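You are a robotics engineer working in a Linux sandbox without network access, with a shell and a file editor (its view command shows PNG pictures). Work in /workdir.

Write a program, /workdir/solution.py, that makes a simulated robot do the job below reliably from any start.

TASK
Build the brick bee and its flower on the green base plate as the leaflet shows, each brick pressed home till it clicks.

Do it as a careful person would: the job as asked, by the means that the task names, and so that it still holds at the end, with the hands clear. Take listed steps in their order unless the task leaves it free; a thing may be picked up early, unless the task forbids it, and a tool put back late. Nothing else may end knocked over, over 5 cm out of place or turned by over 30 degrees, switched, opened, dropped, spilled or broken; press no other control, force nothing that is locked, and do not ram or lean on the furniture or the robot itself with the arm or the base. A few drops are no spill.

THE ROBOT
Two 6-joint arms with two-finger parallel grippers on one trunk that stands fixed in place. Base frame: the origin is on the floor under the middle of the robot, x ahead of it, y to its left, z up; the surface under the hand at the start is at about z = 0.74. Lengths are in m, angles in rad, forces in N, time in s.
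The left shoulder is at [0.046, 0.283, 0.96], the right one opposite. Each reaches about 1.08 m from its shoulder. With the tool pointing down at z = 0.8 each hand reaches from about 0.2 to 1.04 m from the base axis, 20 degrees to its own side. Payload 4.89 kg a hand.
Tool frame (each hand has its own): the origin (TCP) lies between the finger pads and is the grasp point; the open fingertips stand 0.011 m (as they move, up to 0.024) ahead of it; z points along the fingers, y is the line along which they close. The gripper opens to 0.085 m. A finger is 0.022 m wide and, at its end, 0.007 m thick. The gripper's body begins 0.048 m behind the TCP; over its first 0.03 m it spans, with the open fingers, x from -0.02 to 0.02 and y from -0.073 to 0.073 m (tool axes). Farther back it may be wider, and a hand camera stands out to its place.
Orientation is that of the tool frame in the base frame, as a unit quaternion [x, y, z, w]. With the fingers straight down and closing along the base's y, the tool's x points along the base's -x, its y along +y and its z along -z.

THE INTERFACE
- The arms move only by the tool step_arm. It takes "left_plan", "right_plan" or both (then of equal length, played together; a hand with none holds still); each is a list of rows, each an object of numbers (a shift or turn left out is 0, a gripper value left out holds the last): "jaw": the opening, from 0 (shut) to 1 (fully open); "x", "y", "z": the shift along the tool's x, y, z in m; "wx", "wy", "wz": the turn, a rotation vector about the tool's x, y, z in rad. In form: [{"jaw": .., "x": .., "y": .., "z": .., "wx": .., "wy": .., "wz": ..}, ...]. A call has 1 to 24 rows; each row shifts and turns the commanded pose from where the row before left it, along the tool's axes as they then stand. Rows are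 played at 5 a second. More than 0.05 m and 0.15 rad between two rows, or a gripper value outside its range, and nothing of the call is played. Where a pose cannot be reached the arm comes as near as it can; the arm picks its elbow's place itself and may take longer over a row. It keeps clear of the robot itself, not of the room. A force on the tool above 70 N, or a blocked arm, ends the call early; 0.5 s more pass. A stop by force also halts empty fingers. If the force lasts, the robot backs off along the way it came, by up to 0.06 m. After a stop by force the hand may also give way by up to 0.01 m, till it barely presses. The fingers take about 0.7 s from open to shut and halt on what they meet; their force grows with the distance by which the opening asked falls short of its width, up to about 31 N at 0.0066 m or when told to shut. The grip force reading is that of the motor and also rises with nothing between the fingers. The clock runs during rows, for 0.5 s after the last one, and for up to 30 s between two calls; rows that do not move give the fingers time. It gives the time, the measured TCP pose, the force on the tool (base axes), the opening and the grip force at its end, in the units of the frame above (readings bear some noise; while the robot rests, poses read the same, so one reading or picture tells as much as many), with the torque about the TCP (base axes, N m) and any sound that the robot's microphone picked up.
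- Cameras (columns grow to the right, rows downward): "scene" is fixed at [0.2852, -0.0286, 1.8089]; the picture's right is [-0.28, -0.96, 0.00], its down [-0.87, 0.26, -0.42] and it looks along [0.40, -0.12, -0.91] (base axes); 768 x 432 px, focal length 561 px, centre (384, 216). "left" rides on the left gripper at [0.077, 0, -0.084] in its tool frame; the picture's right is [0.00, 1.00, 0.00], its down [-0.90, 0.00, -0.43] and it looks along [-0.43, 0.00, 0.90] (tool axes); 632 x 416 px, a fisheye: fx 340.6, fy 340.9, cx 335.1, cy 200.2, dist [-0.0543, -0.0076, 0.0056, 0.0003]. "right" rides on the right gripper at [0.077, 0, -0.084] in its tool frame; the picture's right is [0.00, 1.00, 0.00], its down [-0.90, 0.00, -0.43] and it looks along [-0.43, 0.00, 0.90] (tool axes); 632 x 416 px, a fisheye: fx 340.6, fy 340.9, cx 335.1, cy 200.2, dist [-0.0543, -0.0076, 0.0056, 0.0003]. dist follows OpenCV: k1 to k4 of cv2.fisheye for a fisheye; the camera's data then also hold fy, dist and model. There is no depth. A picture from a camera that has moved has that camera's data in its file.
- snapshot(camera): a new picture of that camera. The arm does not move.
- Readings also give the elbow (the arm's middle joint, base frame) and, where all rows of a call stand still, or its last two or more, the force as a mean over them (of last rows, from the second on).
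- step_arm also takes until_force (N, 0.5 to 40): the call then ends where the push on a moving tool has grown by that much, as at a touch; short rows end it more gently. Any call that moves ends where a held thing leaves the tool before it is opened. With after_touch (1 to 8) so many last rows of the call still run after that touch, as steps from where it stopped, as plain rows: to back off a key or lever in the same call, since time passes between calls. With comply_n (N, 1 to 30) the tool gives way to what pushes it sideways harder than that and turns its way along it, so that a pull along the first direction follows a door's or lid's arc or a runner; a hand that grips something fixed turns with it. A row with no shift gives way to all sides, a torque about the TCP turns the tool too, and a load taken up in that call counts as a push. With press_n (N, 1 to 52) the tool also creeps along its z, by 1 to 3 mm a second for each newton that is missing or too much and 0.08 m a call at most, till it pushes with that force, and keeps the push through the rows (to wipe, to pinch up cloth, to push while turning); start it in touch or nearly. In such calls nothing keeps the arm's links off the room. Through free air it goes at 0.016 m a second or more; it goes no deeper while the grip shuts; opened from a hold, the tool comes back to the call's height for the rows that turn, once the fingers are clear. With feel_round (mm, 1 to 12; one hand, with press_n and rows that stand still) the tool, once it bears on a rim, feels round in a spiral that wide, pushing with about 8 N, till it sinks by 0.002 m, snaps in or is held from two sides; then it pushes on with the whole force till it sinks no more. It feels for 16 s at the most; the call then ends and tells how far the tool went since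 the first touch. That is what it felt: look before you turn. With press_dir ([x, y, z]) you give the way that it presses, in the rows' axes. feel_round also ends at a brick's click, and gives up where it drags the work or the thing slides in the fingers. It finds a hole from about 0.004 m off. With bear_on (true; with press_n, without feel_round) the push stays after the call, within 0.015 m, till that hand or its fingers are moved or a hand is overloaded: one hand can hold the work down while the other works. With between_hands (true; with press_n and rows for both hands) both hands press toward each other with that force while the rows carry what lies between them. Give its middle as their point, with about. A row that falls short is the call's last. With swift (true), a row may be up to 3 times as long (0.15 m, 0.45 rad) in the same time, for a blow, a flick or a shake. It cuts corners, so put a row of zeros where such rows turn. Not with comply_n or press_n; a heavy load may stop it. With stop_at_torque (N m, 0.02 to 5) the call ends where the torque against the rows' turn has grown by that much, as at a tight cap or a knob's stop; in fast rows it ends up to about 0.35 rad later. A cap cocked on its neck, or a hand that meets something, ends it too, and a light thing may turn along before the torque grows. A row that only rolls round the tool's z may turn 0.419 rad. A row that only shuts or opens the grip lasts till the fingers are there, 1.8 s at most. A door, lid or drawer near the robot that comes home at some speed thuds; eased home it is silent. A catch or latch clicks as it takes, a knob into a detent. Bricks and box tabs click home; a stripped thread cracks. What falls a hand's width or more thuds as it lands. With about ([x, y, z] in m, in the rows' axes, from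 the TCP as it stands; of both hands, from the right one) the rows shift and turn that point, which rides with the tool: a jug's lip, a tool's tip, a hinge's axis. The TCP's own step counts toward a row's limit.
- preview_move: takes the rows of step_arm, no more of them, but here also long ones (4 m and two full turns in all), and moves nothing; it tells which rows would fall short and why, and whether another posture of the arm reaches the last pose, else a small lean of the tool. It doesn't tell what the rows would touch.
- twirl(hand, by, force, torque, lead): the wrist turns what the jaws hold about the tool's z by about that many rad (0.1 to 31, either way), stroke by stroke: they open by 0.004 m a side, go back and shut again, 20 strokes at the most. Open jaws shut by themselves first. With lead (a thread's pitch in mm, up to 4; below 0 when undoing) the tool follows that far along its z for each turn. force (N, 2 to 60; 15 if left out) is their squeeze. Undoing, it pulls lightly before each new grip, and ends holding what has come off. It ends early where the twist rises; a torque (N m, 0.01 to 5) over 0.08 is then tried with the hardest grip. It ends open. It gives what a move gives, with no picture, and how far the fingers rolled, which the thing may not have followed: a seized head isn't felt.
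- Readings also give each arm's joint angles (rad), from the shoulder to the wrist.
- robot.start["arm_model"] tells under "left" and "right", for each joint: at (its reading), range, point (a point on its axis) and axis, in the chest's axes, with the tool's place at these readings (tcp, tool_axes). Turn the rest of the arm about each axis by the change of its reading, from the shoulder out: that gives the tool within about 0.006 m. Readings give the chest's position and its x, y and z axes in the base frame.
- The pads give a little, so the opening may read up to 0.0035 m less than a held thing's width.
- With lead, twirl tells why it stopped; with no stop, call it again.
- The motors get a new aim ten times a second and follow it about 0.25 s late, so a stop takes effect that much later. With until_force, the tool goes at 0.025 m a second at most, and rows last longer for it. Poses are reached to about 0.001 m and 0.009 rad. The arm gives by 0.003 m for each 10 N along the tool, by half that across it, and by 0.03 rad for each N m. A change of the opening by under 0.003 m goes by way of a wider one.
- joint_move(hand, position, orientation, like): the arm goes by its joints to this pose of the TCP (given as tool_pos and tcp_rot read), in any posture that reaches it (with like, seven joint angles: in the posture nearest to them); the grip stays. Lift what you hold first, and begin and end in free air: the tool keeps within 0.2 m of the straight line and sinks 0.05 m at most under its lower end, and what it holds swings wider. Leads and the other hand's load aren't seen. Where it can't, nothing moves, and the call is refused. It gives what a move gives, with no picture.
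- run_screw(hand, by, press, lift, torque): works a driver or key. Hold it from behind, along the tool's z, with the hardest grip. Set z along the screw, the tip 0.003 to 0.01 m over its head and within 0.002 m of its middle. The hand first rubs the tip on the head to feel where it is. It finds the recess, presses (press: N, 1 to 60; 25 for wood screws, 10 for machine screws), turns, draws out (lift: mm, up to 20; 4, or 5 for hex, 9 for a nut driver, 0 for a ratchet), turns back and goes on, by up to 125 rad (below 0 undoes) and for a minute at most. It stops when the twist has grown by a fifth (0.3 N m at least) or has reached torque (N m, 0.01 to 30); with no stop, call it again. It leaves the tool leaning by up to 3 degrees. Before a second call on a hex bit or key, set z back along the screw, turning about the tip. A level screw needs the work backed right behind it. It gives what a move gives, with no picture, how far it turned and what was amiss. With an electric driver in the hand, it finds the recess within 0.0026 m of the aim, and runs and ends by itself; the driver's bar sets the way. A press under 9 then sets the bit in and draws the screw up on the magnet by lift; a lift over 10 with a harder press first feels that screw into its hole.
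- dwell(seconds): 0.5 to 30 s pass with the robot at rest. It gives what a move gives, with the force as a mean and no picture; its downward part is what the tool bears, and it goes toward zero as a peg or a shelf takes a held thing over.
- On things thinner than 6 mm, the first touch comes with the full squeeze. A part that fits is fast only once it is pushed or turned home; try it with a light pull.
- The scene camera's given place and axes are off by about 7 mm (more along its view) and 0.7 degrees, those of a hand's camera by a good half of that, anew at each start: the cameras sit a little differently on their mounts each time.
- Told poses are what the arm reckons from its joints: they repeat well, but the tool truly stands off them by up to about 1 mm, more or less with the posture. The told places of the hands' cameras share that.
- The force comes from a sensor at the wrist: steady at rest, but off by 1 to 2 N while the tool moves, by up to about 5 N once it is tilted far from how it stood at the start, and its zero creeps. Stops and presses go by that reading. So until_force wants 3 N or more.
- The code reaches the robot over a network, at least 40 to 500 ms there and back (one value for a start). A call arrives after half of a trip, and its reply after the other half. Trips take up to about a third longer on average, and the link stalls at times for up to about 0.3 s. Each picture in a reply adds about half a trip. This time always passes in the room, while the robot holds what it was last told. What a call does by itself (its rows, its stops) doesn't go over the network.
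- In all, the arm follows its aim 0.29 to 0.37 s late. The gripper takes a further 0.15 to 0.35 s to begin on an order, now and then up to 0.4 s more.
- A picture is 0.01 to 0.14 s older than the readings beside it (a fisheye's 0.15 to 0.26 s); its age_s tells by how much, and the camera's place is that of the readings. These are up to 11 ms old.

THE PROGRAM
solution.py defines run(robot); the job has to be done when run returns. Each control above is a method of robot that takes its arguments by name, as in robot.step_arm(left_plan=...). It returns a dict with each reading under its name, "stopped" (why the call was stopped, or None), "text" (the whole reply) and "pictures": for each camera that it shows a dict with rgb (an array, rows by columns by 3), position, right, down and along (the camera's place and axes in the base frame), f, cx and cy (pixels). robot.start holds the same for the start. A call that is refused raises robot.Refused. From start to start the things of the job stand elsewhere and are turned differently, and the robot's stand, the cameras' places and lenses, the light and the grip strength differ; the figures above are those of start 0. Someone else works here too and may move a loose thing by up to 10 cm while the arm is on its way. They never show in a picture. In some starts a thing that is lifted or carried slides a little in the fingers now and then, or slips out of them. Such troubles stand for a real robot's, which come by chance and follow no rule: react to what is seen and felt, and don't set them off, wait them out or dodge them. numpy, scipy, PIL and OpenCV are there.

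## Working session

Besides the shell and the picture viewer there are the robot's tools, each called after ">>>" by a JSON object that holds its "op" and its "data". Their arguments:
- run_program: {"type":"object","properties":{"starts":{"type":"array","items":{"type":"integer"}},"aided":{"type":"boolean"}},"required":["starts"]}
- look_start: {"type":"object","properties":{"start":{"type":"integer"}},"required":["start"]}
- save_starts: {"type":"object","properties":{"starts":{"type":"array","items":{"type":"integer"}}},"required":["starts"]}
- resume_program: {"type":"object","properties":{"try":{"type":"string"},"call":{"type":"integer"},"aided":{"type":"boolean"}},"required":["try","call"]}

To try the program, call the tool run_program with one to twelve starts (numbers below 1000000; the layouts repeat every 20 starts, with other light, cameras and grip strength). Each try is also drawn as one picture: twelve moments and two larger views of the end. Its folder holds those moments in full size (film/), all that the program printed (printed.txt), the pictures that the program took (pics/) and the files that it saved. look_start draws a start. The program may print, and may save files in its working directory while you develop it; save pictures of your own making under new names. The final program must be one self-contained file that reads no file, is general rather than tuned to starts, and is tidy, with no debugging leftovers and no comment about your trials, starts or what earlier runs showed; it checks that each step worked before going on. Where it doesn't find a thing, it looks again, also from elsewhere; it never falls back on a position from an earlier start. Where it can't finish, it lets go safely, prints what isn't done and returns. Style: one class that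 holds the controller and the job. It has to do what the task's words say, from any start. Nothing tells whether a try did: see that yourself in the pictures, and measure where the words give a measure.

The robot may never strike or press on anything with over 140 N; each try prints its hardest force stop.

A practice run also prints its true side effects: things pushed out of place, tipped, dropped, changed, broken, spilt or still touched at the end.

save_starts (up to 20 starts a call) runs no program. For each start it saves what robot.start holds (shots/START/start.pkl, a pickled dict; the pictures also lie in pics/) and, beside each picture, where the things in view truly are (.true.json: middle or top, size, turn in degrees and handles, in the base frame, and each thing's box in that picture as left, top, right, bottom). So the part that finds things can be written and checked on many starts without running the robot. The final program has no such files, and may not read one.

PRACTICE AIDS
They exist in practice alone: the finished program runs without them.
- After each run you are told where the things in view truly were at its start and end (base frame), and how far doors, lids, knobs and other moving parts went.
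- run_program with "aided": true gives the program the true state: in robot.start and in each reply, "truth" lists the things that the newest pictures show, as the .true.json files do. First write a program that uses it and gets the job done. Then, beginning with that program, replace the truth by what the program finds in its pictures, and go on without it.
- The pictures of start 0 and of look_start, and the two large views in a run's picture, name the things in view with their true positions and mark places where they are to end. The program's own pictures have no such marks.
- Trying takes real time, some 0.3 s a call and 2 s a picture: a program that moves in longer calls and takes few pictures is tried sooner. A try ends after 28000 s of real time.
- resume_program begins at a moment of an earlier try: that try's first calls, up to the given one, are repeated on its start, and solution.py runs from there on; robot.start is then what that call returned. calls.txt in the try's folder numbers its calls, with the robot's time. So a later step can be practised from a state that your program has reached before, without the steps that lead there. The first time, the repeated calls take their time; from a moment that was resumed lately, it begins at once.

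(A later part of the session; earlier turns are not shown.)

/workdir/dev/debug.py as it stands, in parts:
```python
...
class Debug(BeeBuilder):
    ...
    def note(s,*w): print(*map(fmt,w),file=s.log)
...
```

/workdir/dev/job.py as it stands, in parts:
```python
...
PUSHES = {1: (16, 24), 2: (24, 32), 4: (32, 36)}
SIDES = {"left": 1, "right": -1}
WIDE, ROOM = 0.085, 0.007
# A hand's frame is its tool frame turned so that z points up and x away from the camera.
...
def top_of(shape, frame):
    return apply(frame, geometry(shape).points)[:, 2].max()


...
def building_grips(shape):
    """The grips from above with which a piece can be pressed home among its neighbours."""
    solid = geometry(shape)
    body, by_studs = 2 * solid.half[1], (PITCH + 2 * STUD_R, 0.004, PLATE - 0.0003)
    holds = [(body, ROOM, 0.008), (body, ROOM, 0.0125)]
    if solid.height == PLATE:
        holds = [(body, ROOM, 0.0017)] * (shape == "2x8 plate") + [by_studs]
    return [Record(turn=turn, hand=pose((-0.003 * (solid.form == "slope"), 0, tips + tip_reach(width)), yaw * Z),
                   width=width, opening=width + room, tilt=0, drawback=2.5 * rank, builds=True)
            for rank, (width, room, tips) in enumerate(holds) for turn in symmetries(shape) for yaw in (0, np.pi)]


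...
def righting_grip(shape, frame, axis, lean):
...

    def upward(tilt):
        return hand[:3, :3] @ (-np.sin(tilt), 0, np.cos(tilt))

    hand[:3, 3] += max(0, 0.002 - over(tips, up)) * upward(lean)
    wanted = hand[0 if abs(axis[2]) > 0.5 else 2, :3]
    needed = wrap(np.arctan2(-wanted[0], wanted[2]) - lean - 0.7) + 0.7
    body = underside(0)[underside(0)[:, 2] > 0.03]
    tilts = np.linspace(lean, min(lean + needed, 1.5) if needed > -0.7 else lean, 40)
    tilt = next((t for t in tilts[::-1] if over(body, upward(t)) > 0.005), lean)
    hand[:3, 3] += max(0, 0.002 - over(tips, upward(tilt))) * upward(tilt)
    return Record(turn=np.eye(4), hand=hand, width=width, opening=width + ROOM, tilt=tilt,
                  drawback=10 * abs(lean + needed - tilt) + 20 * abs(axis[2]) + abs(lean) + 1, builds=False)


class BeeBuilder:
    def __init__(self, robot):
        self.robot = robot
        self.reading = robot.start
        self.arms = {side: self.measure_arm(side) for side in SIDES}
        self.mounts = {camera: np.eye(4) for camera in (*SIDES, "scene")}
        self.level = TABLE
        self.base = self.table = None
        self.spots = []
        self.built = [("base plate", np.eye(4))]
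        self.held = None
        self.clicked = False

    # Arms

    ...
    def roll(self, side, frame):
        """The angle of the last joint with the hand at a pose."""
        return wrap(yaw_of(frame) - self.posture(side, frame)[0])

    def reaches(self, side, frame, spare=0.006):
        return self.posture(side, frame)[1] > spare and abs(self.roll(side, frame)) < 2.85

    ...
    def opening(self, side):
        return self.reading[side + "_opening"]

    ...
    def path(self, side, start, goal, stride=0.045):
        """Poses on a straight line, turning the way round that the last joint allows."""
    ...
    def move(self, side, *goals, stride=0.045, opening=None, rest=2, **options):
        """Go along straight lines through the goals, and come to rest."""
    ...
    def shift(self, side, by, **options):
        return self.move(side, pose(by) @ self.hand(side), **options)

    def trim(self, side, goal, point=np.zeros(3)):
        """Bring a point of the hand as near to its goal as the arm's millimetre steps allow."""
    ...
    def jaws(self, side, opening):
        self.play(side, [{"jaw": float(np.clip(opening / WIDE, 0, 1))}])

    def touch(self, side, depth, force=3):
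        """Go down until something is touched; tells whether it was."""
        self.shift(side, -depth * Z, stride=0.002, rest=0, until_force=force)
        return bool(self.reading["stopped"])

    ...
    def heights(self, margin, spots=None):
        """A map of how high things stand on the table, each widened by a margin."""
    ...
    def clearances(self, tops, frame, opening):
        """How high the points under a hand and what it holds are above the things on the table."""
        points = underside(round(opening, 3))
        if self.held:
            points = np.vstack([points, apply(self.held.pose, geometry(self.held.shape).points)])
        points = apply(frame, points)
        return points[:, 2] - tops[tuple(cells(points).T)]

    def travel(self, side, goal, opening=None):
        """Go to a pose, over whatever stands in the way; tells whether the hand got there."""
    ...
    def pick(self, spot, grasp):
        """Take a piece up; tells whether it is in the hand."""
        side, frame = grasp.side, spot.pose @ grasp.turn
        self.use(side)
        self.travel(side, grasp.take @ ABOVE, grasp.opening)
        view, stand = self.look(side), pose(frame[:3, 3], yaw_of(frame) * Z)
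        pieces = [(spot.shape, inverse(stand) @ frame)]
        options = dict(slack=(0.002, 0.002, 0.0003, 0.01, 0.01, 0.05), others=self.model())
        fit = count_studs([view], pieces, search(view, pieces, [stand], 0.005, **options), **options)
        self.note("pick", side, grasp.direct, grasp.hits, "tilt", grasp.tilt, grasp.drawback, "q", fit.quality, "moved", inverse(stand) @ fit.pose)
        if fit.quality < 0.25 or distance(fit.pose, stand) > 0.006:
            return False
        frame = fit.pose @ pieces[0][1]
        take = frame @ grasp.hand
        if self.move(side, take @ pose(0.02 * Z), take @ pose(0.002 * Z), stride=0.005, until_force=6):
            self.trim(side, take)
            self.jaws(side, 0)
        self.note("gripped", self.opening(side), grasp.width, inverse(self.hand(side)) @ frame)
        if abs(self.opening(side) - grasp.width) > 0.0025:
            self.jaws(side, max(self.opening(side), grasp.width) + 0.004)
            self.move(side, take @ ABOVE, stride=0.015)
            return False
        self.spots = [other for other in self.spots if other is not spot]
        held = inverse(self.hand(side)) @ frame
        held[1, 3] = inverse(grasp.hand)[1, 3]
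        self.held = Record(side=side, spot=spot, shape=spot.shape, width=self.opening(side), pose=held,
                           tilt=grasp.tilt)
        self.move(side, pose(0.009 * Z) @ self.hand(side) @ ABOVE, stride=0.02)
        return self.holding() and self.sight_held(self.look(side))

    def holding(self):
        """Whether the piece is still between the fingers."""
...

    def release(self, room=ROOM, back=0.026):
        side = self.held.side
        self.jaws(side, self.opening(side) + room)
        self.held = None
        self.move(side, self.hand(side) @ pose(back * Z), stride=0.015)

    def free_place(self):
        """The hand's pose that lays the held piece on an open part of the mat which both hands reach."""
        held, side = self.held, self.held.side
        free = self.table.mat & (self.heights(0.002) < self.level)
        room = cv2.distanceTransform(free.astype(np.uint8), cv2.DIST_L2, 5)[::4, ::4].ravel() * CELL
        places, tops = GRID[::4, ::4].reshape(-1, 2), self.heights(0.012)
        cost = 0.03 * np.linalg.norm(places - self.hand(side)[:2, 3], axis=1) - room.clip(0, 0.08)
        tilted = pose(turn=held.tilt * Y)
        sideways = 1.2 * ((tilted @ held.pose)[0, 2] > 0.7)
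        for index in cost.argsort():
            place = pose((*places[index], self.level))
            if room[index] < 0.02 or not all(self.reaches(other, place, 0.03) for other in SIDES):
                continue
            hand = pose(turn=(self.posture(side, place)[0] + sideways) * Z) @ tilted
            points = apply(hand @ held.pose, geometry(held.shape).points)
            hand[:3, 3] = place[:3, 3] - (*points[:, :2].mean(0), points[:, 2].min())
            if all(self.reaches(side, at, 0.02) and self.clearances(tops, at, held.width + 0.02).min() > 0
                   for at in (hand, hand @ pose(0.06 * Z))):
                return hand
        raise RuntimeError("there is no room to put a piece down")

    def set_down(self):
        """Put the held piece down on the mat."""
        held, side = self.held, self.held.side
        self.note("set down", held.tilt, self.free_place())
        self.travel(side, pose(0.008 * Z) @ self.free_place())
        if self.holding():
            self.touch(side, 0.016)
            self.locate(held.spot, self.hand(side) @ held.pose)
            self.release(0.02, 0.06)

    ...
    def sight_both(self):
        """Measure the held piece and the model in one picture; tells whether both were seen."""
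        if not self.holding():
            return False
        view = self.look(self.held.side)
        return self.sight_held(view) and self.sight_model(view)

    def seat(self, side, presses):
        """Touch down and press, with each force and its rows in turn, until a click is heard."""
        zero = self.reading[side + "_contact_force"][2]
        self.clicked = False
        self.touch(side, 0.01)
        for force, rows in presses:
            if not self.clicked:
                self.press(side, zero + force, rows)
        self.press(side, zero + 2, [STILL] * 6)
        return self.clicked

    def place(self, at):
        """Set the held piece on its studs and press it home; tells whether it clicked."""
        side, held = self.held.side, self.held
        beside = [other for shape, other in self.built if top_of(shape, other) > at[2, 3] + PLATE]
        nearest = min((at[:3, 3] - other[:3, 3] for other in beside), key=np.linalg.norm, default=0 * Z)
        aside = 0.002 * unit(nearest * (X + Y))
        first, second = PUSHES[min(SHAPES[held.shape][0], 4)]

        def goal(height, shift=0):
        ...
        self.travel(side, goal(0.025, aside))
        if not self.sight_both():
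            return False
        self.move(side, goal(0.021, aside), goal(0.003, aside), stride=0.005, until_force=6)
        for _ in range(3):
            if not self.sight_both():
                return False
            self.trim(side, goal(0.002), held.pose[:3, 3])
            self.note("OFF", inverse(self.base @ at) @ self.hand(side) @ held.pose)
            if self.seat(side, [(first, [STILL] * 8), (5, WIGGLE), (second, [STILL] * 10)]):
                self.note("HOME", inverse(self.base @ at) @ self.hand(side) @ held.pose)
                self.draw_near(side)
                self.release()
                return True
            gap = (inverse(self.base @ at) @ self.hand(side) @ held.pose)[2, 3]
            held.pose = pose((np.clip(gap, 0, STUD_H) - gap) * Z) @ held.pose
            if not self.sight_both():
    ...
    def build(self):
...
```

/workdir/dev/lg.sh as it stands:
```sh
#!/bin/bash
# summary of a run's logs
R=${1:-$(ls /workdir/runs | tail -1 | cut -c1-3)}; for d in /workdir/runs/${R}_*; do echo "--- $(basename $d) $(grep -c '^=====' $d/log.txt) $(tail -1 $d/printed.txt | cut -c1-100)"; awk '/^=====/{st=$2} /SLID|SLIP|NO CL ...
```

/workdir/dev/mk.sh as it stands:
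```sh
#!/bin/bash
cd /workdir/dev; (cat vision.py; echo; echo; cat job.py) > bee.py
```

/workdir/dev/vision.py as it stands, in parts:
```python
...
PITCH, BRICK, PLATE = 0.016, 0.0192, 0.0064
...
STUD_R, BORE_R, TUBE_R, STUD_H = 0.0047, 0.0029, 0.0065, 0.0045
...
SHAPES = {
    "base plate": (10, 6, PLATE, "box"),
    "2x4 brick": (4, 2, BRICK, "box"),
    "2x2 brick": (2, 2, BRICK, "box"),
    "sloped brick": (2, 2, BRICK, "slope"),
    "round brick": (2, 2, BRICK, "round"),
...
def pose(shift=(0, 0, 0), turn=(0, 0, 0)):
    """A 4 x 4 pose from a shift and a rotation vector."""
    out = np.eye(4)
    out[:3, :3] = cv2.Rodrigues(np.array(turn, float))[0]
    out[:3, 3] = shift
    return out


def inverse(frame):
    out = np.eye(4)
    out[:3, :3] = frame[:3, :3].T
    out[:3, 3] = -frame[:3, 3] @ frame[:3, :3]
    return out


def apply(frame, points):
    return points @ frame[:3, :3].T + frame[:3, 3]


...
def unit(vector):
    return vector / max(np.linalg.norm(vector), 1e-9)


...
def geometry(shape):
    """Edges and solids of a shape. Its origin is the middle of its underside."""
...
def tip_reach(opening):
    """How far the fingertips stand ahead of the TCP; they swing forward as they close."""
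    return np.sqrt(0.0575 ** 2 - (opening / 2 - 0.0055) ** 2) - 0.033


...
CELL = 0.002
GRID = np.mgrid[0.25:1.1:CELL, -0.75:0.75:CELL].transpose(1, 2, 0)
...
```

View /workdir/tmp/a.png

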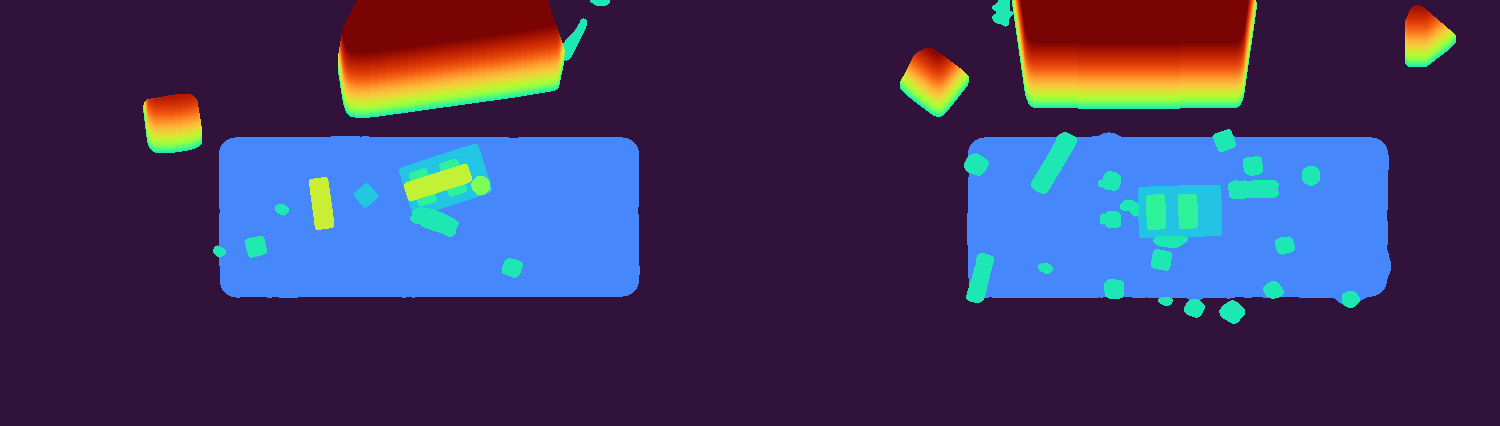

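```bash
cd /workdir/dev; cat > ed.py <<'E'
class Ed:
    def __init__(s,f): s.f=f; s.t=open(f).read()
    def rep(s,a,b):
        assert s.t.count(a)==1,(s.t.count(a),a)
        s.t=s.t.replace(a,b); s.w()
    def between(s,a,b,new):
        assert s.t.count(a)==1,(s.t.count(a),a)
        i=s.t.index(a); k=s.t.index(b,i); s.t=s.t[:i]+new+s.t[k:]; s.w()
    def w(s): open(s.f,'w').write(s.t)
J=Ed('/workdir/dev/job.py'); V=Ed('/workdir/dev/vision.py')
E
python3 - <<'E'
from ed import *
J.between('    body, by_studs = ','    return [Record(turn=turn','''    holds = [(2 * solid.half[1], ROOM, tips) for tips in (0.008, 0.0125)]
    if solid.height == PLATE:
        holds = [(2 * solid.half[1], ROOM, 0.0006), (BY_STUDS, ROOM / 2, PLATE - 0.0003)]
''')
J.rep('WIDE, ROOM = 0.085, 0.007','WIDE, ROOM, BY_STUDS = 0.085, 0.007, PITCH + 2 * STUD_R')
J.between('        room = cv2.distanceTransform(free','        raise RuntimeError("there is no room','''        room = cv2.distanceTransform(free.astype(np.uint8), cv2.DIST_L2, 5)[::7, ::7].ravel() * CELL
        places, tops = GRID[::7, ::7].reshape(-1, 2), self.heights(0.012)
        cost = 0.03 * np.linalg.norm(places - self.hand(side)[:2, 3], axis=1) - room.clip(0, 0.08)
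        tilted = pose(turn=held.tilt * Y)
        least_roll = 0.8 * ((tilted @ held.pose)[0, 2] > 0.7)
        for index in cost.argsort():
            place = pose((*places[index], self.level))
            if room[index] < 0.02 or not all(self.reaches(other, place, 0.03) for other in SIDES):
                continue
            for yaw in sorted(np.linspace(-2, 2, 21), key=abs):
                hand = pose(turn=yaw * Z) @ tilted
                points = apply(hand @ held.pose, geometry(held.shape).points)
                hand[:3, 3] = place[:3, 3] - (*points[:, :2].mean(0), points[:, 2].min())
                if least_roll <= abs(self.roll(side, hand)) < 1.1 and all(
                        self.reaches(side, at, 0.02) and self.clearances(tops, at, held.width + 0.02).min() > 0
                        for at in (hand, hand @ pose(0.06 * Z))):
                    return hand
''')
J.rep('''        self.clicked = False
        self.touch(side, 0.01)
''','''        self.touch(side, 0.01)
''')
J.between('    def place(self, at):','            self.note("OFF"','''    def take_by_studs(self):
        """Lay the held plate down and grip its studs, fingertips on its top; tells whether that worked."""
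        held, side = self.held, self.held.side
        self.touch(side, 0.008)
        self.jaws(side, held.width + ROOM / 2)
        self.shift(side, (PLATE + 0.003) * Z)
        self.jaws(side, BY_STUDS + ROOM / 2)
        self.touch(side, 0.014)
        self.jaws(side, 0)
        held.width, held.pose[2, 3] = BY_STUDS, -PLATE - tip_reach(BY_STUDS)
        return abs(self.opening(side) - BY_STUDS) < 0.002

    def place(self, at):
        """Set the held piece on its studs and press it home; tells whether it clicked."""
        side, held = self.held.side, self.held
        beside = [other for shape, other in self.built if top_of(shape, other) > at[2, 3] + PLATE]
        nearest = min((at[:3, 3] - other[:3, 3] for other in beside), key=np.linalg.norm, default=0 * Z)
        away = unit(nearest * (X + Y))
        regrip = geometry(held.shape).height == PLATE and held.width > BY_STUDS + 0.003
        aside = away * (0.011 if regrip and abs(away @ at[:3, 1]) > 0.9 else 0.002)
        first, second = PUSHES[min(SHAPES[held.shape][0], 4)]

        def goal(height, shift=0):
            return self.base @ pose(shift + (STUD_H + height) * Z) @ at @ inverse(held.pose)

        self.travel(side, goal(0.025, aside))
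        self.clicked = False
        if not self.sight_both():
            return False
        self.move(side, goal(0.021, aside), goal(0.003, aside), stride=0.005, until_force=6)
        if regrip and not (self.holding() and self.take_by_studs()):
            return False
        for _ in range(3):
            if not self.sight_both():
                return False
            if not self.clicked:
                self.trim(side, goal(0.002), held.pose[:3, 3])
''')
E
./mk.sh; ls ../runs/015_start28/state*; cat > ../solution.py <<'E'
import sys; sys.path.insert(0,'/workdir/dev')
from debug import *
def run(robot):
    try: Debug(robot,'/workdir/runs/015_start28/state365.pkl').build()
    except RuntimeError as e: print(e)
E
sed -n '364,367p' ../runs/015_start28/calls.txt | cut -c1-150
```

```text
../runs/015_start28/state109.pkl
../runs/015_start28/state132.pkl
../runs/015_start28/state155.pkl
../runs/015_start28/state178.pkl
../runs/015_start28/state209.pkl
../runs/015_start28/state230.pkl
../runs/015_start28/state254.pkl
../runs/015_start28/state275.pkl
../runs/015_start28/state292.pkl
../runs/015_start28/state311.pkl
../runs/015_start28/state336.pkl
../runs/015_start28/state365.pkl
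../runs/015_start28/state379.pkl
../runs/015_start28/state424.pkl
../runs/015_start28/state53.pkl
../runs/015_start28/state83.pkl
364 691.6 s step_arm
365 693.2 s step_arm
366 696.6 s step_arm
367 696.8 s snapshot
```

```bash
cd /workdir/dev; python3 - <<'E'
from ed import *
J.between('        if regrip and not (self.holding()','            self.note("OFF"','''        if regrip and not (self.holding() and (self.take_by_studs() or self.clicked)):
            return False
        for _ in range(3):
            if not self.clicked:
                if not self.sight_both():
                    return False
                self.trim(side, goal(0.002), held.pose[:3, 3])
''')
J.rep("min(lean + needed, 1.5)","min(lean + needed, 1.4)")
E
./mk.sh
```

```text
(no output)
```

>>> {"op": "resume_program", "data": {"try": "015_start28", "call": 365}}

```text
start 28: the program ran to its end; ended at 1023 s after 182 calls; force stops 0; side effects: none; picture: runs/016_start28/film.png
truly, at the start (base frame, m): green base plate middle [0.745, -0.144, 0.754], turned 109.0 degrees; black two-by-four brick middle [0.536, -0.423, 0.761], turned -151.0 degrees; black two-by-four brick middle [0.801, 0.066, 0.761], turned 168.0 degrees; light green round brick middle [0.592, -0.49, 0.761], turned 166.0 degrees; pink round brick middle [0.607, -0.412, 0.761], turned -168.0 degrees; black two-by-eight building plate middle [0.742, 0.265, 0.754], turned -150.0 degrees; yellow two-by-two brick middle [0.676, -0.519, 0.761], turned 28.0 degrees; black two-by-two brick middle [0.659, -0.269, 0.761], turned -68.0 degrees; yellow two-by-two brick middle [0.624, 0.048, 0.761], turned -41.0 degrees; brown two-by-two brick middle [0.512, -0.173, 0.761], turned -81.0 degrees;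 yellow two-by-two sloped brick middle [0.743, -0.347, 0.761], turned -143.0 degrees; black two-by-two brick middle [0.767, 0.125, 0.761], turned -36.0 degrees; yellow two-by-two brick middle [0.615, 0.15, 0.761], turned -174.0 degrees; brown two-by-two brick middle [0.493, -0.051, 0.756], turned 82.0 degrees; white two-by-six building plate middle [0.597, -0.131, 0.754], turned 89.0 degrees; white two-by-six building plate middle [0.644, 0.401, 0.745], turned -6.0 degrees
truly, at the end (base frame, m): green base plate middle [0.735, -0.136, 0.754], turned 107.0 degrees; black two-by-four brick middle [0.722, -0.09, 0.767], turned -163.0 degrees; black two-by-four brick middle [0.74, -0.151, 0.767], turned -163.0 degrees; light green round brick middle [0.723, -0.206, 0.767], turned 107.0 degrees; pink round brick middle [0.723, -0.206, 0.786], turned 107.0 degrees; black two-by-eight building plate middle [0.731, -0.12, 0.78], turned 107.0 degrees; yellow two-by-two brick middle [0.736, -0.136, 0.812], turned -73.0 degrees; yellow two-by-two brick middle [0.735, -0.136, 0.793], turned -73.0 degrees; brown two-by-two brick middle [0.744, -0.166, 0.793], turned -163.0 degrees; yellow two-by-two sloped brick middle [0.717, -0.074, 0.812], turned 107.0 degrees; black two-by-two brick middle [0.726, -0.105, 0.793], turned -73.0 degrees; yellow two-by-two brick middle [0.717, -0.074, 0.793], turned 107.0 degrees; brown two-by-two brick middle [0.744, -0.166, 0.812], turned 17.0 degrees; white two-by-six building plate middle [0.726, -0.105, 0.825], turned 17.0 degrees; white two-by-six building plate middle [0.736, -0.136, 0.825], turned 17.0 degrees; black two-by-two building plate middle [0.726, -0.105, 0.831], turned -73.0 degrees
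done
```

```bash
cd /workdir/dev; ./lg.sh; awk '/^===== 18/{exit} 1' ../runs/016_start28/log.txt | grep -v 'snap\|STATE' | sed "s/, 'press_dir[^}]*//; s/stopped in row \([0-9]*\).*the commanded/stop\1/" | cut -c1-170 | head -120
```

```text
--- 016_start28 7 done
18: wiggle
19: wiggle
20: wiggle
===== 14 white 2x6 plate
   #1 t696.6 r n12 [0.6035, -0.1362, 0.8194] F [0.3, -0.6, 1.0] o 0.0853   
   #3 t699.8 r n10 [0.6037, -0.1276, 0.8198] F [0.3, -1.4, 1.3] o 0.0853   
examine white [94.00 32.00] -> white 2x6 plate 0.7688 714.3 <597.26 -131.46 749.38 | 0.0 -0.0 89.0> tilt 0 
   #5 t703.9 r n10 [0.5983, -0.1312, 0.7999] F [0.4, -0.1, -0.2] o 0.0391   
pick right True [0, 0, 0] tilt 0 0 q 0.7358 moved <0.10 -0.17 -0.25 | -0.1 0.1 0.1>
   #7 t706.8 r n9 [0.5968, -0.1311, 0.7753] F [0.5, -0.4, 0.9] o 0.0391 {'until_force': 6}  
   #8 t708.2 r n3 [0.5973, -0.132, 0.7734] F [0.3, -0.1, 0.0] o 0.0391   
   #9 t709.7 r n3 [0.5979, -0.1305, 0.7733] F [0.0, -0.5, 0.8] o 0.0391   
   #10 t711.1 r n3 [0.5971, -0.1308, 0.7734] F [0.2, -0.4, 1.0] o 0.0391   
   #11 t712.5 r n1 [0.5971, -0.1308, 0.7735] F [0.1, -0.4, 1.5] o 0.0316   
gripped 0.0316 0.0317 <-0.55 -0.34 -24.37 | -0.1 0.1 0.1>
   #12 t714.1 r n4 [0.5966, -0.1312, 0.8084] F [0.1, -0.2, 0.1] o 0.0316   
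held q 0.712 <0.39 0.20 -0.16 | 0.1 -0.2 0.3> free 0.7126 <0.55 0.23 -0.38 | 0.4 -0.5 0.3> 
   #14 t717.9 r n13 [0.7321, -0.1122, 0.8741] F [-0.1, 0.0, 0.8] o 0.0316   
held q 0.7388 <-0.05 -0.22 -0.42 | 0.1 0.2 -0.2> free 0.7418 <0.01 -0.18 -0.53 | 0.3 0.1 -0.2> 
model q 0.6317 <-0.35 -0.13 -0.17 | -0.0 -0.0 0.3>
   #16 t721.0 r n8 [0.7309, -0.1112, 0.8523] F [0.6, -0.2, 0.5] o 0.0316 {'until_force': 6}  
   #17 t722.5 r n5 [0.7309, -0.1111, 0.8489] F [0.0, -0.4, 1.6] o 0.0316 {'until_force': 3} stop4 pose now l 
   #18 t724.2 r n1 [0.7309, -0.1111, 0.8489] F [0.5, -0.4, 1.0] o 0.0347   
   #19 t725.6 r n3 [0.7308, -0.1109, 0.8579] F [0.4, -0.7, 0.3] o 0.0347   
   #20 t727.6 r n1 [0.7308, -0.1109, 0.8578] F [0.2, -0.5, 0.4] o 0.0289   
   #21 t729.5 r n8 [0.7307, -0.111, 0.8534] F [0.5, 0.0, 1.1] o 0.0289 {'until_force': 3} stop5 pose now l 
   #22 t730.9 r n1 [0.7307, -0.111, 0.8536] F [0.3, -0.5, 1.0] o 0.0252   
held q 0.7316 <1.27 -0.30 -0.17 | 0.0 0.2 0.2> free 0.734 <1.21 -0.31 -0.15 | -0.0 0.4 0.1> 
model q 0.6164 <-0.32 0.25 -0.08 | -0.0 -0.0 -0.1>
   #24 t732.8 r n3 [0.7308, -0.1111, 0.8566] F [0.9, -0.9, 0.8] o 0.0252   
OFF <0.40 -0.30 6.29 | -0.0 0.1 0.1>
   #25 t734.3 r n6 [0.7306, -0.111, 0.8537] F [-0.4, -0.4, 0.8] o 0.0252 {'until_force': 3} stop4 pose now l 
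   #26 t736.7 r n8 [0.7309, -0.1108, 0.8497] F [-7.1, -3.3, 32.7] o 0.0252 {'press_n': 32.8}  {'heard': 'click'}
   #27 t738.8 r n6 [0.7311, -0.1107, 0.8498] F [-0.1, 0.2, 3.9] o 0.0252 {'press_n': 2.8}  
HOME <0.86 -0.08 -0.51 | -0.2 0.0 0.2>
   #28 t740.4 r n1 [0.7311, -0.111, 0.8489] F [-0.2, -0.5, 0.9] o 0.0326   
   #29 t742.0 r n4 [0.731, -0.1107, 0.8752] F [-0.2, -0.9, 0.5] o 0.0326   
===== 15 white 2x6 plate
   #30 t746.2 r n17 [0.418, -0.5979, 1.0229] F [0.1, -0.9, 0.6] o 0.0326   
   #31 t749.4 l n11 [0.6465, 0.4001, 0.8186] F [-0.6, 0.3, -0.8] o 0.0853   
   #33 t752.6 l n10 [0.6476, 0.392, 0.8195] F [-0.3, 0.2, -0.8] o 0.0853   
examine white [96.14 34.48] -> white 2x6 plate 0.7846 755.4 <644.00 402.00 740.65 | 0.3 -0.1 173.9> tilt 0 
   #35 t756.5 l n6 [0.6438, 0.4021, 0.7918] F [-0.6, 0.0, -0.5] o 0.0391   
pick left True [0, 0, 0] tilt 0 0 q 0.7576 moved <0.01 -0.12 -0.00 | -0.1 0.0 -0.0>
   #37 t759.5 l n9 [0.644, 0.4021, 0.7662] F [-0.1, 0.4, -0.6] o 0.0391 {'until_force': 6}  
   #38 t760.9 l n3 [0.6438, 0.4024, 0.7654] F [0.0, 0.5, -0.3] o 0.0391   
   #39 t762.4 l n3 [0.6438, 0.401, 0.7643] F [-0.1, 0.5, -0.6] o 0.0391   
   #40 t763.8 l n3 [0.6438, 0.4021, 0.7655] F [0.2, 0.1, -0.7] o 0.0391   
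   #41 t765.2 l n1 [0.6438, 0.4021, 0.7655] F [0.1, -0.3, -0.4] o 0.0316   
gripped 0.0316 0.0317 <0.19 -0.35 -24.85 | -0.1 0.1 0.3>
   #42 t766.8 l n4 [0.6441, 0.4017, 0.8003] F [-0.5, 0.0, -1.0] o 0.0316   
held q 0.7187 <0.30 0.49 -0.22 | -0.1 -0.1 -0.0> free 0.7208 <0.48 0.43 -0.47 | -0.5 -0.3 -0.0> 
   #44 t771.4 l n17 [0.7459, -0.1526, 0.8731] F [-0.2, -0.3, -0.4] o 0.0316   
held q 0.7228 <0.18 -0.02 0.40 | 0.1 -0.1 -0.0> free 0.7257 <0.12 0.06 0.54 | 0.5 -0.1 -0.0> 
model q 0.6678 <-0.96 1.20 0.47 | -0.0 0.0 0.0>
   #46 t774.5 l n8 [0.7457, -0.1509, 0.8525] F [-0.2, -0.1, -0.7] o 0.0316 {'until_force': 6}  
   #47 t776.1 l n5 [0.7454, -0.151, 0.8486] F [0.0, -0.3, -0.4] o 0.0316 {'until_force': 3} stop5 pose now li 
   #48 t778.0 l n1 [0.7454, -0.151, 0.8486] F [-0.3, -0.2, -0.4] o 0.0347   
   #49 t779.4 l n3 [0.7455, -0.1509, 0.8576] F [0.2, -0.2, -1.4] o 0.0347   
   #50 t780.6 l n1 [0.7455, -0.1509, 0.8576] F [0.3, -0.3, -1.2] o 0.0289   
   #51 t782.6 l n8 [0.7456, -0.1512, 0.8528] F [-0.4, 0.1, 0.1] o 0.0292 {'until_force': 3} stop6 pose now li 
   #52 t784.0 l n1 [0.7453, -0.1513, 0.8537] F [0.0, 0.0, 1.4] o 0.0252   
held q 0.7364 <0.40 -0.24 0.50 | 0.0 -0.1 0.1> free 0.7369 <0.32 -0.21 0.73 | 0.0 -0.2 0.1> 
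model q 0.6794 <0.08 0.18 -0.03 | -0.0 0.0 -0.0>
   #54 t786.2 l n3 [0.7409, -0.1402, 0.856] F [0.3, -0.1, -0.7] o 0.0252   
   #55 t787.6 l n3 [0.741, -0.1402, 0.8569] F [0.1, -0.5, -1.3] o 0.0252   
OFF <-0.16 0.55 6.82 | -0.1 -0.3 0.2>
   #56 t789.3 l n6 [0.7415, -0.1403, 0.8533] F [0.6, 0.1, -0.6] o 0.0252 {'until_force': 3} stop5 pose now li 
   #57 t791.7 l n8 [0.7416, -0.1405, 0.8491] F [-5.3, 4.4, 29.6] o 0.0252 {'press_n': 30.7}  {'heard': 'click'}
   #58 t793.7 l n6 [0.7418, -0.1406, 0.8492] F [-0.1, 0.1, -0.3] o 0.0252 {'press_n': 1.0}  
HOME <0.53 -0.08 -0.88 | -0.1 -0.4 0.2>
   #59 t795.2 l n1 [0.7412, -0.1399, 0.8489] F [-0.8, -0.2, -0.7] o 0.0326   
   #60 t796.8 l n4 [0.7413, -0.1401, 0.8747] F [-0.4, 0.0, -1.3] o 0.0326   
===== 16 black 2x2 plate
   #61 t799.5 l n9 [0.5724, -0.2713, 0.819] F [-0.1, -0.3, -0.6] o 0.0853   
   #63 t802.8 l n10 [0.5719, -0.2803, 0.8188] F [0.1, 0.6, -0.7] o 0.0853   
examine black [36.15 32.99] -> black 2x2 plate 0.7139 262.6 <567.56 -273.44 748.89 | 0.2 -0.5 71.1> tilt 1 
   #65 t806.3 l n4 [0.5674, -0.2733, 0.7996] F [-0.1, -0.2, -0.7] o 0.0388   
pick left True [0, 0, 0] tilt 0 0 q 0.6326 moved <0.09 -0.02 -0.14 | 0.1 -0.1 -0.2>
   #67 t809.2 l n9 [0.5671, -0.2732, 0.7749] F [0.2, -0.1, -0.6] o 0.0388 {'until_force': 6}  
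   #68 t810.7 l n3 [0.567, -0.2732, 0.7729] F [0.1, -0.1, -0.4] o 0.0388   
   #69 t812.1 l n1 [0.567, -0.2732, 0.7729] F [0.0, -0.2, 0.0] o 0.0316   
gripped 0.0316 0.0317 <0.53 -0.19 -24.15 | 0.2 -0.0 0.2>
   #70 t813.7 l n4 [0.567, -0.2732, 0.8086] F [-0.1, 0.1, -1.2] o 0.0316   
held q 0.6863 <1.67 0.81 0.06 | -0.0 0.0 0.9> free 0.7039 <1.93 0.63 -0.19 | -1.2 -0.6 0.6> 
   #72 t817.1 l n11 [0.7306, -0.1088, 0.8802] F [0.2, -0.6, -1.1] o 0.0316   
held q 0.5858 <-0.45 0.09 -0.06 | -0.0 -0.0 0.2> free 0.6007 <-0.06 -0.18 -0.51 | -2.0 -0.6 -0.5> 
model q 0.6272 <-6.95 -0.41 -0.31 | -0.0 0.0 0.1>
   #74 t820.6 l n9 [0.7287, -0.1017, 0.8578] F [-0.1, 0.2, 0.0] o 0.0316 {'until_force': 6}  
   #75 t822.5 l n5 [0.7289, -0.1016, 0.8535] F [-0.2, -0.4, 0.4] o 0.0316 {'until_force': 3} stop5 pose now li 
   #76 t823.9 l n1 [0.7289, -0.1016, 0.8535] F [-0.3, -0.2, -0.2] o 0.0347   
   #77 t825.3 l n3 [0.7288, -0.1019, 0.8626] F [-0.1, 0.1, -1.1] o 0.0347   
   #78 t826.8 l n1 [0.7289, -0.1019, 0.8626] F [0.1, -0.1, -1.2] o 0.0289   
   #79 t828.5 l n8 [0.7289, -0.1017, 0.8591] F [-0.1, -0.2, 0.0] o 0.0296 {'until_force': 3} stop5 pose now li 
   #80 t830.0 l n1 [0.7286, -0.1013, 0.8595] F [0.7, -1.2, -0.2] o 0.0255   
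held q 0.5726 <-0.26 -0.32 -0.03 | -0.0 -0.1 -0.4> free 0.6065 <1.03 -0.36 -1.53 | -0.3 -2.1 -0.8> 
model q 0.6181 <-0.88 -0.15 0.24 | -0.0 0.0 0.1>
   #82 t831.9 l n3 [0.7283, -0.1013, 0.8629] F [-0.7, -0.1, -1.2] o 0.0255   
OFF <-0.13 -0.28 5.94 | -0.0 0.2 0.1>
   #83 t833.7 l n6 [0.7281, -0.1015, 0.8593] F [-0.3, -0.1, -1.0] o 0.0255 {'until_force': 3} stop5 pose now li 
   #84 t836.1 l n8 [0.7285, -0.1019, 0.8557] F [-6.5, 2.2, 22.9] o 0.0255 {'press_n': 22.8}  {'heard': 'click'}
   #85 t838.1 l n6 [0.7284, -0.1019, 0.8558] F [-0.2, 0.1, 0.0] o 0.0255 {'press_n': 1.0}  
HOME <0.56 -0.39 -1.15 | -0.1 0.1 0.1>
   #86 t840.2 l n1 [0.7284, -0.1019, 0.8558] F [-0.3, -0.3, -0.7] o 0.0326   
   #87 t841.9 l n4 [0.7284, -0.102, 0.8813] F [0.2, -0.3, -1.0] o 0.0326   
===== 17 yellow 2x2 plate
   #88 t846.8 l n20 [0.7103, 0.0167, 0.8003] F [-0.1, -0.1, -0.6] o 0.0388   
pick left True [0, 4, 0] tilt 0 0 q 0.7149 moved <0.63 -0.15 -0.16 | -0.1 0.1 -0.5>
   #90 t849.7 l n9 [0.7094, 0.0164, 0.7754] F [0.1, 0.0, -0.7] o 0.0388 {'until_force': 6}  
   #91 t851.2 l n3 [0.7107, 0.0162, 0.773] F [0.1, 0.2, -0.8] o 0.0388   
   #92 t852.6 l n3 [0.7092, 0.0163, 0.7732] F [0.0, 0.5, -0.9] o 0.0388   
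   #93 t854.0 l n3 [0.7106, 0.0166, 0.7729] F [-0.2, 0.2, -0.4] o 0.0388   
   #94 t855.6 l n1 [0.7107, 0.0168, 0.773] F [-0.1, 0.0, -0.3] o 0.0316   
gripped 0.0316 0.0317 <-0.45 0.35 -23.88 | 0.2 -0.2 -0.3>
   #95 t857.3 l n4 [0.7098, 0.0158, 0.8082] F [-0.2, 0.4, -1.5] o 0.0316   
held q 0.6376 <1.18 -0.16 0.07 | 0.1 0.0 -1.0> free 0.641 <1.02 0.21 0.28 | 2.5 -0.1 -0.1> 
   #97 t862.2 l n19 [0.7405, -0.1332, 0.8793] F [-0.3, -0.1, -1.4] o 0.0316   
held q 0.658 <-2.24 0.65 -0.26 | -0.0 0.0 1.3> free 0.6757 <-1.34 0.76 -1.50 | 0.3 0.0 1.5> 
model q 0.6285 <-0.51 -0.39 0.58 | -0.0 0.0 0.0>
   #99 t865.2 l n8 [0.7394, -0.1368, 0.8583] F [-0.4, -0.4, -0.8] o 0.0316 {'until_force': 6}  
   #100 t866.8 l n5 [0.7391, -0.1366, 0.8551] F [-0.9, 0.3, 0.3] o 0.0316 {'until_force': 3} stop4 pose now li 
   #101 t868.3 l n1 [0.739, -0.1366, 0.8551] F [-0.1, -0.4, -0.2] o 0.0347   
   #102 t869.7 l n3 [0.739, -0.1368, 0.8644] F [0.1, -0.2, -1.4] o 0.0347   
```

```bash
cd /workdir/dev; python3 - <<'E'
from ed import *
J.between('    def release(self','    def free_place','''    def release(self, back=0.026):
        held, self.held = self.held, None
        self.jaws(held.side, held.opening)
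        self.move(held.side, self.hand(held.side) @ pose(back * Z), stride=0.015)

''')
J.rep('''                           tilt=grasp.tilt)''','''                           opening=grasp.opening, tilt=grasp.tilt)''')
J.rep('''            self.release(0.02, 0.06)''','''            held.opening = held.width + 0.02
            self.release(0.06)''')
J.rep('''        self.jaws(side, BY_STUDS + ROOM / 2)
        self.touch(side, 0.014)
        self.jaws(side, 0)
        held.width, held.pose[2, 3] = BY_STUDS, -PLATE - tip_reach(BY_STUDS)
''','''        held.width, held.opening = BY_STUDS, BY_STUDS + ROOM / 2
        held.pose[2, 3] = -PLATE - tip_reach(BY_STUDS)
        self.jaws(side, held.opening)
        self.touch(side, 0.014)
        self.jaws(side, 0)
''')
E
./mk.sh; cat > ../solution.py <<'E'
import sys; sys.path.insert(0,'/workdir/dev')
from debug import *
def run(robot):
    try: Debug(robot).build()
    except RuntimeError as e: print(e)
E
cp ../solution.py stub.py; df -h /workdir | tail -1; du -sh ../runs
```

```text
/dev/vda        252G  3.8G   78G   5% /
2.4G	../runs
```

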